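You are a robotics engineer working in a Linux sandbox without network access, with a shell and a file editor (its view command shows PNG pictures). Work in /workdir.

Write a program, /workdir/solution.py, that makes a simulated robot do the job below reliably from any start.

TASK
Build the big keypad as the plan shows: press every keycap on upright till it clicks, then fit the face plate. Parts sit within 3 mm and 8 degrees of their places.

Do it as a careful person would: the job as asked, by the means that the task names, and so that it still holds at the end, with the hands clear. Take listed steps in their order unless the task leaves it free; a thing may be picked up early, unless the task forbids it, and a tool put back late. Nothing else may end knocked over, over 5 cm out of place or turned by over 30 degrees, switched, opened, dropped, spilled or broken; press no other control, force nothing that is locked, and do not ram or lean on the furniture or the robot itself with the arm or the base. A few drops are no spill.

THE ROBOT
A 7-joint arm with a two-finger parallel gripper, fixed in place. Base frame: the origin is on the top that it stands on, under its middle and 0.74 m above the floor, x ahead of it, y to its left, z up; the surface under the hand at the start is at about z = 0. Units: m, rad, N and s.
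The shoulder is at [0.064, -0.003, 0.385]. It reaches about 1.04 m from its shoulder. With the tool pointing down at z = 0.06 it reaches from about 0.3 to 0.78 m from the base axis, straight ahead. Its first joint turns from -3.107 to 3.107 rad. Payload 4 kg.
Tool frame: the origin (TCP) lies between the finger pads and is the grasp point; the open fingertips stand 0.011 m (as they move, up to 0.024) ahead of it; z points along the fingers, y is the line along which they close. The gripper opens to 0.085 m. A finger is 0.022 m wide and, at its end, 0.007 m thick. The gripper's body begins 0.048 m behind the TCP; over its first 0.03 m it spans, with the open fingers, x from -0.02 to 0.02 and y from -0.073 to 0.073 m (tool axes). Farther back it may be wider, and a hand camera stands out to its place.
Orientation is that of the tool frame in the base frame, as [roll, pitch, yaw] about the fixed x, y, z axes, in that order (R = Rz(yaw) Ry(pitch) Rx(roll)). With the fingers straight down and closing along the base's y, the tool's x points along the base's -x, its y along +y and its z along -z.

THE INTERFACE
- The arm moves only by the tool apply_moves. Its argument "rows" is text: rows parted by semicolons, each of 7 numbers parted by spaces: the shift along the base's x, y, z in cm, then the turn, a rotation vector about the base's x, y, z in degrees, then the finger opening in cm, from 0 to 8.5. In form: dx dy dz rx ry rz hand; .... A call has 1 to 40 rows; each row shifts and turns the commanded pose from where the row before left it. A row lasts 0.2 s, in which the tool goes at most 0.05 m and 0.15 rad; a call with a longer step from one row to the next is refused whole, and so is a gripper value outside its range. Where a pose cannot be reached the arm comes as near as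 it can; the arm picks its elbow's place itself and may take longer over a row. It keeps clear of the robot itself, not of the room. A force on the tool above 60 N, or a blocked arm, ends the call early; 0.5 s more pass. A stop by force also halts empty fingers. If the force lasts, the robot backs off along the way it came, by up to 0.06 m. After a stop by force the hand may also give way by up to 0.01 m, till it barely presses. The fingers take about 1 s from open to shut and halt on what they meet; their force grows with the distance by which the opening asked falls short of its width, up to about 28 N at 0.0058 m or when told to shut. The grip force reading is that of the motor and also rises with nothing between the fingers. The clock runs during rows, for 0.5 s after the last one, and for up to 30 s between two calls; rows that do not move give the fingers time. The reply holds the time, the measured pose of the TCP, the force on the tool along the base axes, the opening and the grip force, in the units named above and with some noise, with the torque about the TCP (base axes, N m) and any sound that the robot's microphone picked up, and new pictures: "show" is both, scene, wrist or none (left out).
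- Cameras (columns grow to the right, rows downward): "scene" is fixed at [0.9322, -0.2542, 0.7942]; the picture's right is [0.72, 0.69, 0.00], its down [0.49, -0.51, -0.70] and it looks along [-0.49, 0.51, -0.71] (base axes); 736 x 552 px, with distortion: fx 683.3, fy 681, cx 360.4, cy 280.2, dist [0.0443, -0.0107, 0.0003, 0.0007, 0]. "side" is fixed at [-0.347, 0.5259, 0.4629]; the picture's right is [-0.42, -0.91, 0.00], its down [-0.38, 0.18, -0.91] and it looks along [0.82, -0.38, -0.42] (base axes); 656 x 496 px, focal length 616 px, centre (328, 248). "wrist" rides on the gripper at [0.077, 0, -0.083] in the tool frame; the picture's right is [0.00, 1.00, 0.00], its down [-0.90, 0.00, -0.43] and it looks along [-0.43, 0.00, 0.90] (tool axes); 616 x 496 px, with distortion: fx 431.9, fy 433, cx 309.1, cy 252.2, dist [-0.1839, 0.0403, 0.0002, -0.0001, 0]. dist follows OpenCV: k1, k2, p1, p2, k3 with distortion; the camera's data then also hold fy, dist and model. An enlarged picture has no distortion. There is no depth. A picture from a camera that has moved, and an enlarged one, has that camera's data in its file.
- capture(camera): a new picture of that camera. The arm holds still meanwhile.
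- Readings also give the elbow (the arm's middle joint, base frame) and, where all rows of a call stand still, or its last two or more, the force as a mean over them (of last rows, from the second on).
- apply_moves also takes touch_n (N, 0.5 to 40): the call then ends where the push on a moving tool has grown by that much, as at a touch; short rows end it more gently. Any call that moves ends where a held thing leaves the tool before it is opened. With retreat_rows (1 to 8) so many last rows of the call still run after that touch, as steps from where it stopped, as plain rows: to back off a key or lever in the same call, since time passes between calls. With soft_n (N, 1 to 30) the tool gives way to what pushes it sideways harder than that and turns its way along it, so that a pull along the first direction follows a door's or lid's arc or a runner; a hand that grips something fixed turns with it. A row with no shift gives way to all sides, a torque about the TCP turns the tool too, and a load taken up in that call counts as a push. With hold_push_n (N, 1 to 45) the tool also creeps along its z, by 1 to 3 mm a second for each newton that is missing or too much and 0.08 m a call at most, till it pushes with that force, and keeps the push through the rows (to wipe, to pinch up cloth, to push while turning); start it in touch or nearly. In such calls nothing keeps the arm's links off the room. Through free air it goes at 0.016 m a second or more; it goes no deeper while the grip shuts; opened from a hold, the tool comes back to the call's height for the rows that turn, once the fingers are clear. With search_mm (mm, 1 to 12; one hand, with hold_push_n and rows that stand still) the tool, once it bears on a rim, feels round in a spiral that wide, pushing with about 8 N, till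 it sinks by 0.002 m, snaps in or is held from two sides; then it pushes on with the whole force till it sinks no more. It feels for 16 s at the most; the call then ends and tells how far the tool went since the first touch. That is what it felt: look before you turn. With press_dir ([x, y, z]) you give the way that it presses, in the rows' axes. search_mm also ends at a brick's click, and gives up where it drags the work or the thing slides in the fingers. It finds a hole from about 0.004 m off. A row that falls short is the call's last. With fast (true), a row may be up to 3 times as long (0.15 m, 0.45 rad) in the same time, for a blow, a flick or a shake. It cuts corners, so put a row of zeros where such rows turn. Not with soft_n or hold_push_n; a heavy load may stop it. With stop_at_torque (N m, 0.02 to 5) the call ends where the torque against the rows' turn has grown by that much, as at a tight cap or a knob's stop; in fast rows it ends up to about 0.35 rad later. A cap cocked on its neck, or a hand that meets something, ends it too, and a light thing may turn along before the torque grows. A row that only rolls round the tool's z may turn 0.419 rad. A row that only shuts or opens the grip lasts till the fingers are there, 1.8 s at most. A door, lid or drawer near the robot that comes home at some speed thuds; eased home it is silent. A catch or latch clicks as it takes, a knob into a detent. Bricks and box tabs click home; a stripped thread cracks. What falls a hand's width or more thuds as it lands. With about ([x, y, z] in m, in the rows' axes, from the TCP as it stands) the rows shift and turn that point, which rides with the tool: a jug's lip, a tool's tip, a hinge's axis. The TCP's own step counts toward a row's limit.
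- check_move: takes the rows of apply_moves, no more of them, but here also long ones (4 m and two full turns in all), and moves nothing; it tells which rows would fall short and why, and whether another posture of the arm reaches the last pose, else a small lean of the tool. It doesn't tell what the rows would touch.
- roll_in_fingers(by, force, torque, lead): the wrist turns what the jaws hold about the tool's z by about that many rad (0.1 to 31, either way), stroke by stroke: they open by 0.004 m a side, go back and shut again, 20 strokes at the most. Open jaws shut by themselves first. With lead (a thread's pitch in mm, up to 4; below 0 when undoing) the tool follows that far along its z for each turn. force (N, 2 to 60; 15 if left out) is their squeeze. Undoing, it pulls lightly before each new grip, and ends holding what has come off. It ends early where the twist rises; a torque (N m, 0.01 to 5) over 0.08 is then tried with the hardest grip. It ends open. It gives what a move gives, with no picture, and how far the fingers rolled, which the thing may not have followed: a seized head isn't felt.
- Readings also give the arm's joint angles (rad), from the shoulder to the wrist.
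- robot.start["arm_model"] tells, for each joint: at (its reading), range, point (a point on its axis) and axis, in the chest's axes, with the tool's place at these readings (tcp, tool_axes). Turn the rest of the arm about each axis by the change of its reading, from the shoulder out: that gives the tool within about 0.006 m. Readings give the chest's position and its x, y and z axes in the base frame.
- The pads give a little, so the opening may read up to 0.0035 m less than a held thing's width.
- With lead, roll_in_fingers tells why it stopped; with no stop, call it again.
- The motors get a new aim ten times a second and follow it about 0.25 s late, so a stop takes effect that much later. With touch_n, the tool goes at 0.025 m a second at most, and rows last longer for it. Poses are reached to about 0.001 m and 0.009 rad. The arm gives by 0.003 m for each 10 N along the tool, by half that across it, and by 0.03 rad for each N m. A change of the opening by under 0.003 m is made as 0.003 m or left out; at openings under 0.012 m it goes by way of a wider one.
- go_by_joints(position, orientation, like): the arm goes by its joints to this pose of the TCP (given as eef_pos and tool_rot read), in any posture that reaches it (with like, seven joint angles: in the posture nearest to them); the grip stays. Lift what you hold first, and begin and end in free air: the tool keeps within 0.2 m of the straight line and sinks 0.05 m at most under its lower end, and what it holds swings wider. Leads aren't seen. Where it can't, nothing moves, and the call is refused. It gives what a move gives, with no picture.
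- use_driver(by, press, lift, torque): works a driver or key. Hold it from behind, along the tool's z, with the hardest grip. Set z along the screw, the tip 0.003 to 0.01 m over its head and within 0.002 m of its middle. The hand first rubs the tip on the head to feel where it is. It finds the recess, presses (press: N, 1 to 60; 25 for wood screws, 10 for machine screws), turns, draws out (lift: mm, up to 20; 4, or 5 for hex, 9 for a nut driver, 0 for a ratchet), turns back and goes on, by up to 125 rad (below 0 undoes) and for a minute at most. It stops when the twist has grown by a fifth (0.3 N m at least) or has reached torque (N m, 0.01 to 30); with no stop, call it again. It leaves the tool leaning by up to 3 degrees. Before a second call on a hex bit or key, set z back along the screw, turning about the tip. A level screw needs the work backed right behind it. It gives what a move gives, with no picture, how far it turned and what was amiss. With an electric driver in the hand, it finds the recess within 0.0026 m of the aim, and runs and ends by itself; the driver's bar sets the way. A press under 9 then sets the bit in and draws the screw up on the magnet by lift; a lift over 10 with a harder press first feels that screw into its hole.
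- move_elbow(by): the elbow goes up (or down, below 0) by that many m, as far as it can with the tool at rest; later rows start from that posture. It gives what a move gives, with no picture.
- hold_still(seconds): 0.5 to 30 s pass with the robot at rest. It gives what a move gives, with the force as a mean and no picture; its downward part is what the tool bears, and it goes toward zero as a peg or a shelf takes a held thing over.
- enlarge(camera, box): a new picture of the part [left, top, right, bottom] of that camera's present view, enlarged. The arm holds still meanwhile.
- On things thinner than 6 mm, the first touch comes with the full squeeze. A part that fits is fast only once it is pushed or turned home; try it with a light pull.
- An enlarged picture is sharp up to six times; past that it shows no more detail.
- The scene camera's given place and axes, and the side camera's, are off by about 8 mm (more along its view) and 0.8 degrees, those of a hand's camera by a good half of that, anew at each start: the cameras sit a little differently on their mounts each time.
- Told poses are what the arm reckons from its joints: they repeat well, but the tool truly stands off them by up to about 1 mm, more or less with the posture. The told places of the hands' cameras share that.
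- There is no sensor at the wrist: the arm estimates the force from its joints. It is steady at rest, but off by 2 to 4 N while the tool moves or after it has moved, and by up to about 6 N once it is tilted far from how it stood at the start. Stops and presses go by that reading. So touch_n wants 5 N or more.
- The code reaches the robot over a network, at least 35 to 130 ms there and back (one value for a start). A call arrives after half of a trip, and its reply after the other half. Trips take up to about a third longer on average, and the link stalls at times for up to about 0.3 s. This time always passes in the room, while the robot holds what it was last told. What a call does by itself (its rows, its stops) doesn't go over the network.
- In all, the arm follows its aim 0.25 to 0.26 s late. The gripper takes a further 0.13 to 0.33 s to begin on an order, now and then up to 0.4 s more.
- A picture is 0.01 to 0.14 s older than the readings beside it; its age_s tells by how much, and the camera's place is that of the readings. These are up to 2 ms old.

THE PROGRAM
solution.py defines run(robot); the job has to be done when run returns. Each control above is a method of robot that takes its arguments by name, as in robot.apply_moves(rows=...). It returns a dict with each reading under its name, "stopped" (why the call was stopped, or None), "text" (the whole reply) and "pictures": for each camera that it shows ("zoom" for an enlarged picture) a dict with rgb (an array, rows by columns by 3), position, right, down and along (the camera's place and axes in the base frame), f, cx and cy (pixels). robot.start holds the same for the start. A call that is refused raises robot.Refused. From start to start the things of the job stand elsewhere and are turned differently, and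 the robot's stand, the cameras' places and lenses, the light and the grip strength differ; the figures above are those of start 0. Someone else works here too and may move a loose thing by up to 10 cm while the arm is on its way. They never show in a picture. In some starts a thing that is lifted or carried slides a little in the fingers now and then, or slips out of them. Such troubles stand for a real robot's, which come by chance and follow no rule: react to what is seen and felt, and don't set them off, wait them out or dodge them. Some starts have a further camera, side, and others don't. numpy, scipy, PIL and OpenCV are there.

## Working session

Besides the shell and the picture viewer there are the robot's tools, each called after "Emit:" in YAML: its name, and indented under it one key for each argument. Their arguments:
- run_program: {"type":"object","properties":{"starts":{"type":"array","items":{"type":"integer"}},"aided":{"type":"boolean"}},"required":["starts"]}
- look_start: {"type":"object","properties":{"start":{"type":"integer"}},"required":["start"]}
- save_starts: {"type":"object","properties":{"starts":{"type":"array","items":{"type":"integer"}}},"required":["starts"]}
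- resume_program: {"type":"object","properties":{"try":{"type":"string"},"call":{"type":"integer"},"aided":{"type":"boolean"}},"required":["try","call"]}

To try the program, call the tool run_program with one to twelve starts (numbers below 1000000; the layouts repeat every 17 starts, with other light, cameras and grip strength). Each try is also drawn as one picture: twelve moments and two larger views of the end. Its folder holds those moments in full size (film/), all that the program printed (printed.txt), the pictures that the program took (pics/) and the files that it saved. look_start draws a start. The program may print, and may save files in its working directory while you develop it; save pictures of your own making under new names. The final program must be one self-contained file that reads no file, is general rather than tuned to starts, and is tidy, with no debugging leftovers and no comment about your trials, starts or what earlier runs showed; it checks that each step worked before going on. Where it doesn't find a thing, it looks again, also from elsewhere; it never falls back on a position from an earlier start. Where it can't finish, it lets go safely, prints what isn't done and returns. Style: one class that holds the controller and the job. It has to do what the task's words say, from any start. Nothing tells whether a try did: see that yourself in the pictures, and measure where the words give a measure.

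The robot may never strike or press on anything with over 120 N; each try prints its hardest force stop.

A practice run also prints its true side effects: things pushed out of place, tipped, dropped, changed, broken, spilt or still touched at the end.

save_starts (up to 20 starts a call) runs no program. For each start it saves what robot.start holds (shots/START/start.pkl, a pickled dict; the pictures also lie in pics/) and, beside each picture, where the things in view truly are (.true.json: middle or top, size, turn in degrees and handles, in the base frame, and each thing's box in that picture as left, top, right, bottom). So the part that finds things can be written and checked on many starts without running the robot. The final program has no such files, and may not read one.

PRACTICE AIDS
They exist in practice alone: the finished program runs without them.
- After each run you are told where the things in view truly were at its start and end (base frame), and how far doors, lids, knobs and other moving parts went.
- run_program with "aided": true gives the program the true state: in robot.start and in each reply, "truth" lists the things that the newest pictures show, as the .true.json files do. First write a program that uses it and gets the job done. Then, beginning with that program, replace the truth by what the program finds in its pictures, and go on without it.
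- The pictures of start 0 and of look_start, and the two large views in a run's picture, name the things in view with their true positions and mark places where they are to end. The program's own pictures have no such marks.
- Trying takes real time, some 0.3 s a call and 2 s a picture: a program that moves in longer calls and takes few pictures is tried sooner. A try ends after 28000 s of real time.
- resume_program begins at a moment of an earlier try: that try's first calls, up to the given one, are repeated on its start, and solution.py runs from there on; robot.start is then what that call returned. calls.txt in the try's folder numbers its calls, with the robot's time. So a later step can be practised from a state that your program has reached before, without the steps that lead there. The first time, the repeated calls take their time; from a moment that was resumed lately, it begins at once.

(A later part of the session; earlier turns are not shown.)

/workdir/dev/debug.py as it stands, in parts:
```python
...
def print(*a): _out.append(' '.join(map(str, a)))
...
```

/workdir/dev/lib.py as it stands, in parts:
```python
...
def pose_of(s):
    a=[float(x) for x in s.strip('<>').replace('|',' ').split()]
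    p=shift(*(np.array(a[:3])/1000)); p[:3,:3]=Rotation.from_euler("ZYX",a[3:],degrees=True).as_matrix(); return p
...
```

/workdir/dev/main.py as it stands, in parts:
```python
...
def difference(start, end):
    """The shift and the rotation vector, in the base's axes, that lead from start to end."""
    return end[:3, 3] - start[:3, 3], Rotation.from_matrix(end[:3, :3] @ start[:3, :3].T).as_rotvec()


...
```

```bash
cd /workdir/runs; grep -B26 "^press_on(4" 020_start210/trace.txt | grep -v "track_board\|move_elbow" | sed 's/stop: .*//; s/4:0.[0-9]*<[^>]*>//' | cut -c1-170; cd ../dev; cat > t45.py <<'EOF'
from lib import *
import re,collections
D=collections.defaultdict(list); Z=collections.defaultdict(list); F=collections.Counter()
for d in sorted(glob.glob('/workdir/runs/01[2-9]_*')+glob.glob('/workdir/runs/020_*')):
    first=False
    for l in open(d+'/trace.txt'):
        if l.startswith('pick_key'): first=True
        m=re.match(r'\s*measure_key\(view (\w+) <[^>]*> .*-> (<[^>]*>)',l)
        if m and abs(pose_of(m[2])[2,3]-0.0205)<0.0025: Z[m[1]].append(pose_of(m[2])[2,3]*1000)
        m=re.match(r'\s*measure_held_key\((\w+):\S*?(<[^>]*>) (<[^>]*>)\) #(\d+)-\d+ t\d+ -> (<[^>]*>)',l)
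        if m and first: first=False; D[m[1]].append(1000*difference(pose_of(m[3]),pose_of(m[5]))[0])
        m=re.match(r'\s*slip_onto_stem\((\w+):.*False',l)
        if m: F[m[1]]+=1
for k in D: a=np.array(D[k]); print(k,len(a),a.mean(0).round(1),a.std(0).round(1),'z %.1f %.1f'%(np.mean(Z[k]),np.std(Z[k])),F[k])
EOF
python3 t45.py
```

```text
  grasp(plan(side 1 lean 0 depth 10.5 cost 0.07) <90.2 310.5 19.9|-7.3 0.0 0.0> 0.028) #119-123 t173 -> <-0.2 0.0 13.2|90.0 0.2 -179.9>
pick_key() #115-123 t173 -> <-0.2 0.0 13.2|90.0 0.2 -179.9>
      BOARD <450.2 268.0 27.9|-1.4 0.0 0.0>
  measure_held_key( <-0.2 0.0 13.2|90.0 0.2 -179.9>) #126-127 t176 -> <1.5 0.1 11.8|92.1 0.2 -178.9>
      #129 apply_moves {'touch_n': 11} pos [0.3866, 0.2498, 0.0653] F [1.8, 3.7, 1.7] w 0.0281 heard None went None 
      #130 apply_moves {'touch_n': 11} pos [0.3867, 0.2498, 0.0654] F [1.9, 2.6, 1.3] w 0.0281 heard None went None 
    measure_held_key( <1.5 0.1 11.8|92.1 0.2 -178.9>) #131-132 t183 -> <1.0 0.2 12.3|92.0 0.2 -179.2>
  slip_onto_stem( <1.5 0.1 11.8|92.1 0.2 -178.9>) #127-132 t183 -> False
      BOARD <450.2 267.6 27.9|-1.1 0.0 0.0>
  measure_held_key( <1.5 0.1 11.8|92.1 0.2 -178.9>) #136-137 t185 -> <1.2 0.2 12.5|92.0 0.2 -179.1>
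      #139 apply_moves {'touch_n': 11} pos [0.3866, 0.2494, 0.0652] F [0.9, 0.3, 4.8] w 0.0281 heard None went None 
      #140 apply_moves {'touch_n': 11} pos [0.3868, 0.2492, 0.0652] F [0.1, 0.4, 4.1] w 0.0281 heard None went None 
    measure_held_key( <1.2 0.2 12.5|92.0 0.2 -179.1>) #141-142 t191 -> <0.9 0.4 12.4|92.0 0.2 -179.3>
  slip_onto_stem( <1.2 0.2 12.5|92.0 0.2 -179.1>) #137-142 t191 -> False
      BOARD <450.0 267.7 27.9|-1.0 0.0 0.0>
  measure_held_key( <1.2 0.2 12.5|92.0 0.2 -179.1>) #146-147 t193 -> <1.2 0.1 12.7|91.9 0.2 -179.2>
      #149 apply_moves {'touch_n': 11} pos [0.387, 0.2487, 0.0651] F [0.0, 2.3, 2.7] w 0.0281 heard None went None 
      #150 apply_moves {'touch_n': 11} pos [0.3868, 0.2485, 0.0651] F [0.1, 1.6, 2.7] w 0.0281 heard None went None 
    measure_held_key( <1.2 0.1 12.7|91.9 0.2 -179.2>) #151-152 t200 -> <1.1 -0.0 12.4|91.9 0.2 -179.4>
  slip_onto_stem( <1.2 0.1 12.7|91.9 0.2 -179.2>) #147-152 t200 -> True
      #158 apply_moves {'touch_n': 11} pos [0.3866, 0.2491, 0.0751] F [-0.6, 0.1, 3.9] w 0.0 heard None went None 
      #159 apply_moves {'hold_push_n': 28} pos [0.3866, 0.2491, 0.0735] F [-5.2, -4.8, 29.2] w 0.0 heard snap went None 
  press_home(4) #154-160 t209 -> True
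press_on( <-0.2 0.0 13.2|90.0 0.2 -179.9>) #123-160 t209 -> True
9 69 [ 0.2  0.3 -0. ] [0.4 0.4 0.4] z 20.5 0.5 0
Confirm 68 [-0.   0.3  0.3] [0.3 0.4 0.3] z 20.5 0.5 0
6 69 [ 0.4  0.3 -0.2] [0.3 0.4 0.3] z 20.5 0.5 0
4 69 [ 0.7  0.3 -0.7] [0.4 0.4 0.4] z 20.5 0.5 2
3 70 [-0.1  0.3  0.3] [0.4 0.4 0.4] z 20.6 0.6 0
2 69 [0.1 0.4 0. ] [0.5 0.4 0.3] z 20.5 0.5 0
Cancel 70 [0.1 0.4 0.1] [0.4 0.4 0.3] z 20.5 0.7 0
1 70 [ 0.2  0.3 -0.1] [0.4 0.4 0.3] z 20.5 0.5 2
7 74 [0.  0.2 0.2] [0.4 0.5 0.4] z 20.5 0.5 25
Clear 70 [ 0.3  0.3 -0. ] [0.4 0.4 0.3] z 20.5 0.5 0
8 69 [0.1 0.3 0.1] [0.4 0.4 0.3] z 20.5 0.7 0
5 69 [ 0.3  0.2 -0.1] [0.5 0.4 0.4] z 20.5 0.8 1
```

```bash
cd /workdir/dev; cat mk.sh; grep -n "0.0032" part1.py part2.py; wc -l part1.py part2.py
```

```text
cd /workdir/dev; cat part1.py part2.py > main.py; if [ "$1" = final ]; then cp main.py ../solution.py; else cat main.py debug.py | sed "s/^KEY_DROPS, PLATE_DROPS, STOP_AFTER = .*/KEY_DROPS, PLATE_DROPS, STOP_AFTER = ${1:-(), 0, False}/" > ../solution.py; fi; python3 -m py_compile ../solution.py
part2.py:616:        return held is not None and close_to(self.tool @ held, shift(z=0.0005) @ seat, 0.0032, 0.1)
  556 part1.py
  838 part2.py
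 1394 total
```

```bash
cd /workdir/dev; cat part1.py
```

```text
"""Build the big keypad: press the twelve keycaps onto their stems, then fit the face plate.

Poses are 4 x 4 matrices and lengths are in metres. The board, the plate and a keycap each have
their origin in the middle of their upper face, with x to the right, y to the back (up the
legend) and z up. The hand's attitude is told by its heading (the side on which its camera
stands) and its lean (the fingers point that far towards the heading). The arm works with its
elbow swung out to the front of the bench, to stay under the shelves.
"""
from functools import lru_cache
from itertools import accumulate, chain, product
from types import SimpleNamespace

import cv2
import numpy as np
from scipy import ndimage
from scipy.optimize import least_squares
from scipy.spatial.transform import Rotation

# The plan, back row first, and the pen strokes of the legends (tenths of a millimetre).
PLAN = (("1", "2", "3", "Cancel"), ("4", "5", "6", "Clear"), ("7", "8", "9", "Confirm"))
UNDERLINE = "-69,-102 69,-99"
LEGENDS = {
    "1": "-30,49 37,100 28,5 27,-55",
    "2": "-2,104 48,103 68,78 55,37 -46,-33 47,-51",
    "3": "-39,95 6,113 35,89 31,49 -4,39 41,15 37,-27 2,-49 -43,-28",
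    "4": "-27,104 -36,67 -33,4 23,5 | 23,55 30,-55",
    "5": "38,88 -21,92 -22,36 25,32 44,0 33,-28 -2,-47 -32,-23",
    "6": "27,80 1,47 -25,-20 -16,-45 23,-48 42,-10 30,12 -10,21",
    "7": "-25,89 34,70 13,2 10,-52 | -7,30 46,27",
    "8": "6,21 -35,74 -18,99 32,98 43,66 -41,-11 -28,-58 23,-52 43,-24 8,29",
    "9": "45,23 -2,25 -10,67 14,94 66,94 34,-67",
    "Cancel": "-77,41 -106,40 -114,13 -102,-12 -79,-8 | -35,-5 -57,-4 -54,24 -34,28 -34,-8 | "
              "-16,-14 -14,22 7,19 9,-14 | 55,28 31,22 31,-6 56,-7 | "
              "77,0 90,12 67,15 69,-17 90,-13 | 105,50 104,-18 120,-14",
    "Clear": "-56,52 -92,52 -109,17 -97,-17 -63,-13 | -48,60 -41,-21 -16,-10 | "
             "-19,-1 15,19 -2,34 -19,16 -6,-22 20,-9 | 61,-29 35,-26 38,8 60,11 63,-32 | "
             "92,-27 91,7 113,11",
    "Confirm": "-85,36 -110,35 -119,11 -110,-11 -86,-6 | -64,28 -73,4 -60,-9 -46,7 -55,29 | "
               "-37,-5 -38,23 -18,19 -17,-5 | 5,-4 4,37 16,40 | -2,21 12,21 | 29,32 28,-4 | "
               "49,-11 43,21 61,24 | 79,-6 80,26 99,24 100,-6 | 101,21 121,24 123,-9",
}

# The parts. Rectangles are (x, y, half width, half depth); heights on the board count from its
# green circuit board.
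SEATS = {name: (0.042 * (column - 1.5), 0.022 - 0.042 * row)
         for row, names in enumerate(PLAN) for column, name in enumerate(names)}
KEY_FACE, KEY_HEIGHT, TRAY_FLOOR = (0, 0, 0.014, 0.014), 0.015, 0.004
BOARD_WOOD, BOARD_HEIGHT = (0, 0, 0.105, 0.092), 0.0285
CIRCUIT, CIRCUIT_THICKNESS = (0, -0.02, 0.083, 0.062), 0.0016
DOWELS = list(product((-0.093, 0.093), (-0.08, 0.08)))
STEM_TOP, SEATED_TOP, POST_TOP, DOWEL_TOP = 0.0135, 0.0215, 0.009, 0.0285
PLATE, PLATE_THICKNESS = (0, 0, 0.104, 0.09), 0.007
WINDOWS = [(x, y, 0.01525, 0.01525) for x, y in SEATS.values()]
DISPLAY, DISPLAY_HEIGHT = (0, 0.0625, 0.045, 0.013), 0.02

# The hand: boxes (least and greatest corner, tool axes) of one finger, from its pad outwards,
# and of what lies behind the fingers.
FINGERTIP, PAD_HALF_WIDTH = 0.0235, 0.011
FINGER_BOXES = (((-0.011, 0, 0.012), (0.011, 0.007, FINGERTIP)), ((-0.012, 0, -0.015), (0.012, 0.013, 0.012)))
BODY_BOXES = (((-0.02, 0, -0.08), (0.02, 0.062, -0.015)), ((-0.04, 0, -0.2), (0.04, 0.045, -0.08)),
              ((0.04, 0, -0.11), (0.1, 0.025, -0.068)))
WIDE_OPEN, KEY_OPENING, SEAT_OPENING, DISPLAY_OPENING = 0.085, 0.038, 0.034, 0.042

# The shelves overhang the bench from this far behind the board's middle, this high above it.
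SHELF_FRONT, SHELF_HEIGHT, ARM_ROOM = 0.05, 0.65, 0.09

CARRY_HEIGHT = DOWEL_TOP + 0.012  # of a carried thing's underside, above the circuit board
PLATE_ROOM = PLATE_THICKNESS + 0.006  # a carried plate may sag or slide down
TOUCH, FIRM_TOUCH, PUSHES = 6, 11, (28, 37, 45)
FINE = 0.00025  # the grain at which a legend is looked at closely
ALL_AXES, LEVEL_AXES, FLAT_AXES = [0, 1, 2, 3, 4, 5], [0, 1, 2, 5], [0, 1, 5]

# Where to look for the parts, in the board's frame: beside it first, then all around.
LOOKOUTS = ((-0.26, 0), (0.28, 0), (0.42, -0.06), (0.02, -0.1), (0.25, -0.2), (-0.2, -0.12),
            (-0.36, 0.08), (0.4, 0.08), (-0.12, 0.06), (0.12, 0.06), (0.05, -0.28))


# ---------------------------------------------------------------- poses

def shift(x=0.0, y=0.0, z=0.0):
    pose = np.eye(4)
    pose[:3, 3] = x, y, z
    return pose


def turn(x=0.0, y=0.0, z=0.0):
    """The pose of a rotation vector."""
    pose = np.eye(4)
    pose[:3, :3] = cv2.Rodrigues(np.array([x, y, z], float))[0]
    return pose


def nudge(pose, amounts, axes=ALL_AXES):
    """The pose, shifted along and turned about some of its own axes (0-2 shift, 3-5 turn)."""
    twist = np.zeros(6)
    twist[axes] = amounts
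    return pose @ shift(*twist[:3]) @ turn(*twist[3:])


def apply(pose, points):
    return np.asarray(points, float) @ pose[:3, :3].T + pose[:3, 3]


def inverse(pose):
    return np.linalg.inv(pose)


def wrap(angle):
    return (angle + np.pi) % (2 * np.pi) - np.pi


def yaw_of(pose):
    return np.arctan2(pose[1, 0], pose[0, 0])


def tilt_of(pose):
    return np.arccos(np.clip(pose[2, 2], -1, 1))


def levelled(pose, height=None):
    x, y, z = pose[:3, 3]
    return shift(x, y, z if height is None else height) @ turn(z=yaw_of(pose))


def difference(start, end):
    """The shift and the rotation vector, in the base's axes, that lead from start to end."""
    return end[:3, 3] - start[:3, 3], Rotation.from_matrix(end[:3, :3] @ start[:3, :3].T).as_rotvec()


def steps(poses, length, angle):
    """The poses with more put between them, so that no step is longer or turns more than given."""
    path = [poses[0]]
    for start, end in zip(poses, poses[1:]):
        move, rotation = difference(start, end)
        count = 1 + int(max(np.linalg.norm(move) / length, np.linalg.norm(rotation) / angle))
        for part in np.arange(1, count + 1) / count:
            path.append(shift(*(start[:3, 3] + part * move)) @ turn(*(part * rotation))
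                        @ shift(*-start[:3, 3]) @ start)
    return path


def close_to(pose, other, distance, angle):
    step, rotation = difference(pose, other)
    return np.linalg.norm(step) <= distance and np.linalg.norm(rotation) <= angle


def apart(pose, other):
    """The distance between two poses, seen from above."""
    return np.linalg.norm(pose[:2, 3] - other[:2, 3])


# ---------------------------------------------------------------- pictures

def make_view(picture, mount=None):
    """A picture with its camera; mount corrects the camera's told pose."""
    told = shift(*picture["position"])
    axes = np.column_stack([picture["right"], picture["down"], picture["along"]])
    told[:3, :3] = Rotation.from_matrix(axes).as_matrix()
    matrix = np.array([[picture["f"], 0, picture["cx"]],
                       [0, picture.get("fy", picture["f"]), picture["cy"]], [0, 0, 1]])
    rgb = np.asarray(picture["rgb"], np.float32)
    return SimpleNamespace(blurred={0: rgb}, size=np.array(rgb.shape[1::-1]), matrix=matrix,
                           dist=np.array(picture.get("dist", np.zeros(5)), float), told=told,
                           camera=told if mount is None else told @ mount)


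def project(view, points):
    """The pixels of points; far outside the picture for those that the lens can't see."""
    x, y, depth = np.moveaxis(apply(inverse(view.camera), points), -1, 0)
    x, y = x / np.maximum(depth, 1e-6), y / np.maximum(depth, 1e-6)
    k1, k2, p1, p2, k3 = view.dist
    r2 = x * x + y * y
    radial = 1 + r2 * (k1 + r2 * (k2 + r2 * k3))
    u = x * radial + 2 * p1 * x * y + p2 * (r2 + 2 * x * x)
    v = y * radial + p1 * (r2 + 2 * y * y) + 2 * p2 * x * y
    pixels = np.stack([u, v], -1) * np.diag(view.matrix)[:2] + view.matrix[:2, 2]
    return np.where((r2 < 2.0)[..., None], pixels, -1e4)


def in_picture(view, pixels, margin=1):
    return np.all((pixels >= margin) & (pixels <= view.size - 1 - margin), axis=-1)


def sample(view, points, step):
    """The colours at a 2-D array of points that lie step apart, and which of them are seen."""
    distance = np.linalg.norm(points.reshape(-1, 3).mean(0) - view.camera[:3, 3])
    pixels_per_step = view.matrix[0, 0] * step / distance
    blur = np.round(0.8 * pixels_per_step) / 2 if pixels_per_step > 1.3 else 0
    if blur not in view.blurred:
        view.blurred[blur] = cv2.GaussianBlur(view.blurred[0], (0, 0), blur)
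    pixels = project(view, points).astype(np.float32)
    colours = cv2.remap(view.blurred[blur], pixels, None, cv2.INTER_LINEAR, borderMode=cv2.BORDER_REPLICATE)
    return colours, in_picture(view, pixels)


def grid(half, step):
    """A square of points in the plane z = 0, in rows of equal y."""
    line = step * np.arange(-round(half / step), round(half / step) + 1)
    x, y = np.meshgrid(line, line)
    return np.stack([x, y, np.zeros_like(x)], -1)


def inside(points, rectangle):
    return np.all(np.abs(points[..., :2] - rectangle[:2]) <= rectangle[2:], axis=-1)


def meet_plane(eye, directions, height=0.0):
    return eye + directions * ((height - eye[2]) / directions[..., 2])[..., None]


def greenness(rgb):
    return rgb[..., 1] - rgb[..., 0]


def redness(rgb):
    return rgb[..., 0] - rgb[..., 1]


def blueness(rgb):
    return rgb[..., 2] - rgb[..., 0]


def brightness(rgb):
    return rgb[..., :2].max(-1)


def standardised(values):
    values = values - values.mean(-1, keepdims=True)
    return values / (np.linalg.norm(values, axis=-1, keepdims=True) + 1e-6)


# ---------------------------------------------------------------- outlines

def outline(rectangle, spacing, corner, hole=False):
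    """Rows of a point on a rectangle's edge and the direction that leads off the material."""
    x, y, half_x, half_y = rectangle
    sign = -1 if hole else 1
    rows = []
    for side in (-1, 1):
        rows += [(x + along, y + side * half_y, 0, 0, side * sign, 0)
                 for along in np.linspace(corner - half_x, half_x - corner, int(2 * half_x / spacing))]
        rows += [(x + side * half_x, y + along, 0, side * sign, 0, 0)
                 for along in np.linspace(corner - half_y, half_y - corner, int(2 * half_y / spacing))]
    return np.array(rows)


def trace_edges(view, pose, edges, quality, reach):
    """Find, within reach of each edge point, where the quality of the colour falls off most."""
    points, normals = edges[:, :3], edges[:, 3:]
    step = max(reach / 12, 0.00006)
    offsets = step * np.arange(-18, 19)
    across = points[:, None] + normals[:, None] * offsets[:, None]
    along = np.cross(normals, (0, 0, 1))[:, None] * 0.0004
    colours, seen = sample(view, apply(pose, np.vstack([across - along, across, across + along])), step)
    profile = quality(colours).reshape(3, len(points), -1).mean(0)
    fall = -ndimage.gaussian_filter1d(profile, 2.0, order=1, axis=1)
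    rows, best = np.arange(len(points)), 6 + fall[:, 6:-6].argmax(1)
    before, peak, after = (fall[rows, best + k] for k in (-1, 0, 1))
    offset = offsets[best] + step * np.clip((before - after) / (2 * (before - 2 * peak + after) - 1e-9), -1, 1)
    good = seen.reshape(3, len(points), -1).all((0, 2)) & (peak >= np.maximum(before, after))
    good &= peak > max(0.2 * np.percentile(peak, 80), 0.3)
    found = apply(inverse(view.camera) @ pose, points + normals * offset[:, None])
    return SimpleNamespace(edges=edges[good], sights=found[good])


def trace_outlines(view, pose, outlines, reach):
    """One trace of several pairs of edges and the quality of colour that ends at them."""
    traces = [trace_edges(view, pose, edges, quality, reach) for edges, quality in outlines]
    return SimpleNamespace(edges=np.vstack([trace.edges for trace in traces]),
                           sights=np.vstack([trace.sights for trace in traces]))


def edge_errors(trace, camera, pose):
    """How far the traced edges lie from where a thing at this pose has them."""
    relative = inverse(pose) @ camera
    found = meet_plane(relative[:3, 3], trace.sights @ relative[:3, :3].T, trace.edges[:, 2])
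    return np.sum((found - trace.edges[:, :3]) * trace.edges[:, 3:], axis=1)


def robust_fit(errors, count):
    """The parameters, from zero on, that make most of the errors small beside 1."""
    return least_squares(errors, np.zeros(count), loss="cauchy", x_scale="jac", max_nfev=25, ftol=1e-5).x


def fit_outlines(view, pose, outlines, axes, reaches):
    """Refine a pose by its edges.

    Also gives the edge points that bear it out, and their share of those in the picture.
    """
    for reach in reaches:
        trace = trace_outlines(view, pose, outlines, reach)
        if len(trace.edges) < 12:
            break

        def errors(amounts):
            misses = edge_errors(trace, view.camera, nudge(pose, amounts, axes))
            return np.r_[misses / (reach / 6), amounts / 0.02]

        pose = nudge(pose, robust_fit(errors, len(axes)), axes)
    confirmed = trace.edges[np.abs(edge_errors(trace, view.camera, pose)) < 0.0005]
    shown = sum(in_picture(view, project(view, apply(pose, edges[:, :3]))).sum() for edges, _ in outlines)
    return pose, confirmed, len(confirmed) / max(shown, 1)


def match_pattern(view, plane, half, quality, pattern):
    """The pose in a plane, within half of its origin, at which a pattern of colour fits best."""
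    step = 0.003
    points = grid(half + 0.14, step)
    colours, seen = sample(view, apply(plane, points), step)
    image = np.where(seen, quality(colours) / (colours.mean(-1) + 20), 0).astype(np.float32)
    image = np.where(seen, image - np.median(image[seen]), 0) if seen.any() else image
    patch = grid(0.14, step)
    best_score, best_pose = -np.inf, None
    for yaw in np.radians(np.arange(0, 360, 4)):
        template = pattern(apply(turn(z=-yaw), patch)).astype(np.float32)
        scores = cv2.matchTemplate(image, template - template.mean(), cv2.TM_CCORR)
        _, score, _, (column, row) = cv2.minMaxLoc(scores)
        if score > best_score:
            middle = points[row + len(patch) // 2, column + len(patch) // 2]
            best_score, best_pose = score, plane @ shift(*middle) @ turn(z=yaw)
    return best_pose


# ---------------------------------------------------------------- the board and the plate

def board_pattern(points, seated=()):
    """How green the board is, with some keycaps on it."""
    green = inside(points, CIRCUIT)
    for name in seated:
        green &= ~inside(points - (*SEATS[name], 0), KEY_FACE)
    return np.where(green, 1.0, np.where(inside(points, BOARD_WOOD), -1.0, 0.0))


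def facing(edges, eye):
    """How far an eye stands before the sides under some edges."""
    return np.sum((eye - edges[:, :3]) * edges[:, 3:], axis=1)


def board_outlines(view, board, seated=()):
    """The edges at which the camera sees the circuit board, the wood and the seated keycaps end."""
    eye = (inverse(board) @ view.camera)[:3, 3]

    def unhidden(edges):
        for name, depth in product(seated, (0, KEY_HEIGHT / 2, KEY_HEIGHT)):
            crossings = meet_plane(eye, edges[:, :3] - eye, SEATED_TOP - depth)
            edges = edges[~inside(crossings, (*SEATS[name], 0.017, 0.017))]
        return edges

    circuit, wood = outline(CIRCUIT, 0.004, 0.008), outline(BOARD_WOOD, 0.005, 0.03)
    circuit[facing(circuit, eye) > 0, 2] = wood[:, 2] = -CIRCUIT_THICKNESS
    outlines = [(unhidden(circuit), greenness), (unhidden(wood[facing(wood, eye) < 0]), redness)]
    for name in seated:
        face = outline(KEY_FACE, 0.005, 0.004) + (*SEATS[name], SEATED_TOP, 0, 0, 0)
        outlines.append((face[facing(face, eye) < 0], brightness))
    return [(edges, quality) for edges, quality in outlines if len(edges)]


def fit_board(view, board, reaches, axes, seated, least_share=0.5):
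    """Refine the board's pose; None unless enough of its long and short edges bear it out."""
    board, confirmed, share = fit_outlines(view, board, board_outlines(view, board, seated), axes, reaches)
    counts = np.abs(confirmed[:, 3:5]).sum(0)
    return board if share > least_share and counts.min() >= 8 and np.sum(confirmed[:, 2] <= 0) >= 25 else None


def see_board(view, expected, half, seated=()):
    """The pose of the board, if the picture shows it within half of the expected one."""
    board = match_pattern(view, expected, half, greenness, lambda points: board_pattern(points, seated))
    return fit_board(view, board, (0.008, 0.005, 0.003, 0.0015), LEVEL_AXES, seated)


def plate_pattern(points):
    cut_out = np.any([inside(points, rectangle) for rectangle in WINDOWS + [DISPLAY]], axis=0)
    return inside(points, PLATE) & ~cut_out


def fit_plate(view, plate, least_share, with_windows=True):
    """Refine the plate's pose; None unless a share of its edges in the picture bears it out."""
    edges = [outline(PLATE, 0.005, 0.006)]
    if with_windows:
        edges.append(np.vstack([outline(window, 0.006, 0.004, hole=True) for window in WINDOWS]))
    plate, confirmed, share = fit_outlines(view, plate, [(part, blueness) for part in edges], ALL_AXES,
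                                           (0.005, 0.004, 0.0025, 0.0012))
    return plate if share > least_share and len(confirmed) > 70 else None


def see_plate(view, expected, half):
    """The pose of the face plate, if the picture shows it within half of the expected one.

    The rim alone has the last word, as keycaps may hide the edges of the windows.
    """
    plate = fit_plate(view, match_pattern(view, expected, half, blueness, plate_pattern), 0.4)
    by_rim = None if plate is None else fit_plate(view, plate, 0.7, with_windows=False)
    return plate if by_rim is None else by_rim


# ---------------------------------------------------------------- the keycaps

@lru_cache(maxsize=None)
def legend_image(name, blur):
    """A legend's ink in pixels of a tenth of a millimetre, 160 of them to each side of the middle."""
    image = np.zeros((321, 321), np.uint8)
    for strokes, width in ((LEGENDS[name], 19 if name.isdigit() else 7), (UNDERLINE, 12)):
        for stroke in strokes.split("|"):
            corners = np.array([pair.split(",") for pair in stroke.split()], np.int32)
            cv2.polylines(image, [corners + 160], False, 255, width)
    return cv2.GaussianBlur(image.astype(np.float32), (0, 0), blur * 1e4)


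def read_image(image, points, step):
    """The values at points of an image that was taken on a grid."""
    middle = len(image) // 2
    return ndimage.map_coordinates(image, [points[..., 1] / step + middle, points[..., 0] / step + middle],
                                   output=float, order=1, mode="nearest")


def ink_image(view, plane, half, step=FINE, blur=0.0004):
    """How much darker than their surroundings thin lines on a plane are; shadows leave it alone."""
    colours = sample(view, apply(plane, grid(half, step)), step)[0]
    light = cv2.GaussianBlur(colours[..., :2].mean(-1), (0, 0), 0.6)
    size = 2 * int(np.ceil(0.002 / step)) + 1
    paper = cv2.morphologyEx(light, cv2.MORPH_CLOSE, cv2.getStructuringElement(cv2.MORPH_ELLIPSE, (size, size)))
    return cv2.GaussianBlur((paper - light) / (paper + 10), (0, 0), blur / step)


def card_coloured(colours):
    """Where a picture is tan, orange, yellow or leaf green, or so bright that it is washed out."""
    red, green, blue = np.moveaxis(colours + 1, -1, 0)
    tinted = (blue < 0.88 * brightness(colours)) & (blue < 0.92 * red) & (green > 0.3 * red)
    return tinted | (brightness(colours) > 170)


def face_points(step):
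    points = grid(0.0135, step).reshape(-1, 3)
    return points[np.linalg.norm(points, axis=1) <= 0.0132]


@lru_cache(maxsize=None)
def legend_bank(step):
    """Yaws all the way round, and the ink on a face for each legend at each of them."""
    yaws = np.radians(np.arange(0, 360, 10))
    inks = [read_image(legend_image(name, 0.001), apply(turn(z=-yaw), face_points(step)), 1e-4)
            for name, yaw in product(LEGENDS, yaws)]
    return yaws, standardised(np.array(inks, np.float32))


def align_ink(view, pose, axes, points, wanted, trace=None):
    """Refine a face's pose till the ink at its points is as wanted; also gives the likeness."""
    ink, eye = ink_image(view, pose, 0.02), (inverse(pose) @ view.camera)[:3, 3]
    wanted = standardised(wanted)

    def mismatch(amounts):
        sights = apply(nudge(np.eye(4), amounts, axes), points) - eye
        return standardised(read_image(ink, meet_plane(eye, sights), FINE)) - wanted

    def errors(amounts):
        misses = edge_errors(trace, view.camera, nudge(pose, amounts, axes)) if trace else np.zeros(0)
        return np.r_[mismatch(amounts) * 20, misses / 0.00015, amounts / np.array([0.02] * 3 + [0.3] * 3)[axes]]

    amounts = robust_fit(errors, len(axes))
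    return nudge(pose, amounts, axes), 1 - np.sum(mismatch(amounts) ** 2) / 2


def fit_key(view, name, pose, axes, edge_reach=None):
    """Refine a keycap's pose by its legend, and by its edges if asked.

    Also gives a score: by how much the legend matches better than a wrong one might.
    Edges over a side that faces the camera are left out, as the layers of card there mimic them.
    """
    eye = (inverse(pose) @ view.camera)[:3, 3]
    blur = round(np.hypot(0.0005, 0.7 * np.linalg.norm(eye) / view.matrix[0, 0]), 4)
    points, edges = face_points(0.0007), outline(KEY_FACE, 0.0015, 0.003)
    trace = edge_reach and trace_edges(view, pose, edges[facing(edges, eye) < 0.05 * eye[2]], brightness, edge_reach)
    pose, likeness = align_ink(view, pose, axes, points, read_image(legend_image(name, blur), points, 1e-4), trace)
    return pose, likeness - (0.89 if name.isdigit() else 0.8)


def outline_share(view, pose, tolerance):
    """The share of a keycap's outline along which its bright face is seen to end."""
    edges = outline(KEY_FACE, 0.002, 0.003)
    trace = trace_edges(view, pose, edges, brightness, 0.004)
    return np.sum(np.abs(edge_errors(trace, view.camera, pose)) < tolerance) / len(edges)


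def see_keys(view, plane, half):
    """The keycaps whose faces lie about in a plane, within half of its origin, likeliest first."""
    step = 0.00125
    points = grid(half + 0.015, step)
    colours, seen = sample(view, apply(plane, points), step)
    ink = ink_image(view, plane, half + 0.015, step, 0.0006)
    card = cv2.blur(card_coloured(colours).astype(np.float32), (17, 17))
    whole = ndimage.minimum_filter(seen, 23, mode="constant")
    rows, columns = np.nonzero(whole & (card > 0.75) & (cv2.blur(ink, (15, 15)) > 0.012))
    yaws, bank = legend_bank(step)
    across, up = np.rint(face_points(step)[:, :2] / step).astype(int).T

    def likeness(row, column):
        return standardised(ink[row[..., None] + up, column[..., None] + across]) @ bank.T

    scores = np.zeros_like(ink)
    for first in range(0, len(rows), 4000):
        chunk = rows[first:first + 4000], columns[first:first + 4000]
        scores[chunk] = likeness(*chunk).max(1)
    keys = []
    for row, column in np.argwhere((scores > 0.55) & (scores == ndimage.maximum_filter(scores, 9))):
        table = likeness(row, column).reshape(len(LEGENDS), len(yaws))
        for index in np.argsort(-table.max(1))[:3]:
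            name = list(LEGENDS)[index]
            pose = plane @ shift(*points[row, column]) @ turn(z=yaws[table[index].argmax()])
            if outline_share(view, pose, 0.002) > 0.4:
                pose, score = fit_key(view, name, pose, LEVEL_AXES)
                if score > 0 and outline_share(view, pose, 0.001) > 0.45:
                    keys.append(SimpleNamespace(name=name, pose=pose, score=score))
    return distinct(keys)


def distinct(keys):
    """Of readings that share a name or a place, the likeliest."""
    kept = []
    for key in sorted(keys, key=lambda key: -key.score):
        if all(key.name != other.name and apart(key.pose, other.pose) > 0.018 for other in kept):
            kept.append(key)
    return kept


def measure_key(view, name, expected, axes):
    """The exact pose of a keycap that a close picture shows near the expected one, or None."""
    for pitch in (0, 0.3, -0.3, 0.6, -0.6):
        for axis in [axis for axis in axes if axis in (3, 4)] or [3]:
            keys = [key for key in see_keys(view, nudge(expected, [pitch], [axis]), 0.016) if key.name == name]
            if keys:
                pose = fit_key(view, name, keys[0].pose, axes)[0]
                pose = fit_key(view, name, pose, axes, edge_reach=0.001)[0]
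                return fit_key(view, name, pose, axes, edge_reach=0.0005)[0]
    return None


def follow_held_key(view, key, expected, across):
    """The pose of a held keycap, by the ink seen on it before, or None.

    It may have slid between the pads, and swivelled about its axis across them.
    """
    points = grid(0.0125, 0.0005).reshape(-1, 3)
    points = points[read_image(legend_image(key.name, 0.0008), points, 1e-4) > 25]
    wanted = read_image(key.ink, points, FINE)
    fits = []
    for swivel in (0, 0.2, -0.2, 0.4, -0.4, 0.6, -0.6):
        pose = nudge(expected, [swivel], [3 + across])
        scores = cv2.matchTemplate(ink_image(view, pose, 0.027), key.ink, cv2.TM_CCOEFF_NORMED)
        pose = nudge(pose, FINE * (np.array(cv2.minMaxLoc(scores)[3]) - len(scores) // 2), [0, 1])
        for _ in range(3):
            pose, likeness = align_ink(view, pose, LEVEL_AXES + [3 + across], points, wanted)
        fits.append((likeness, pose))
        if likeness > 0.95:
            break
    likeness, pose = max(fits, key=lambda fit: fit[0])
    return pose if likeness > 0.85 else None
```

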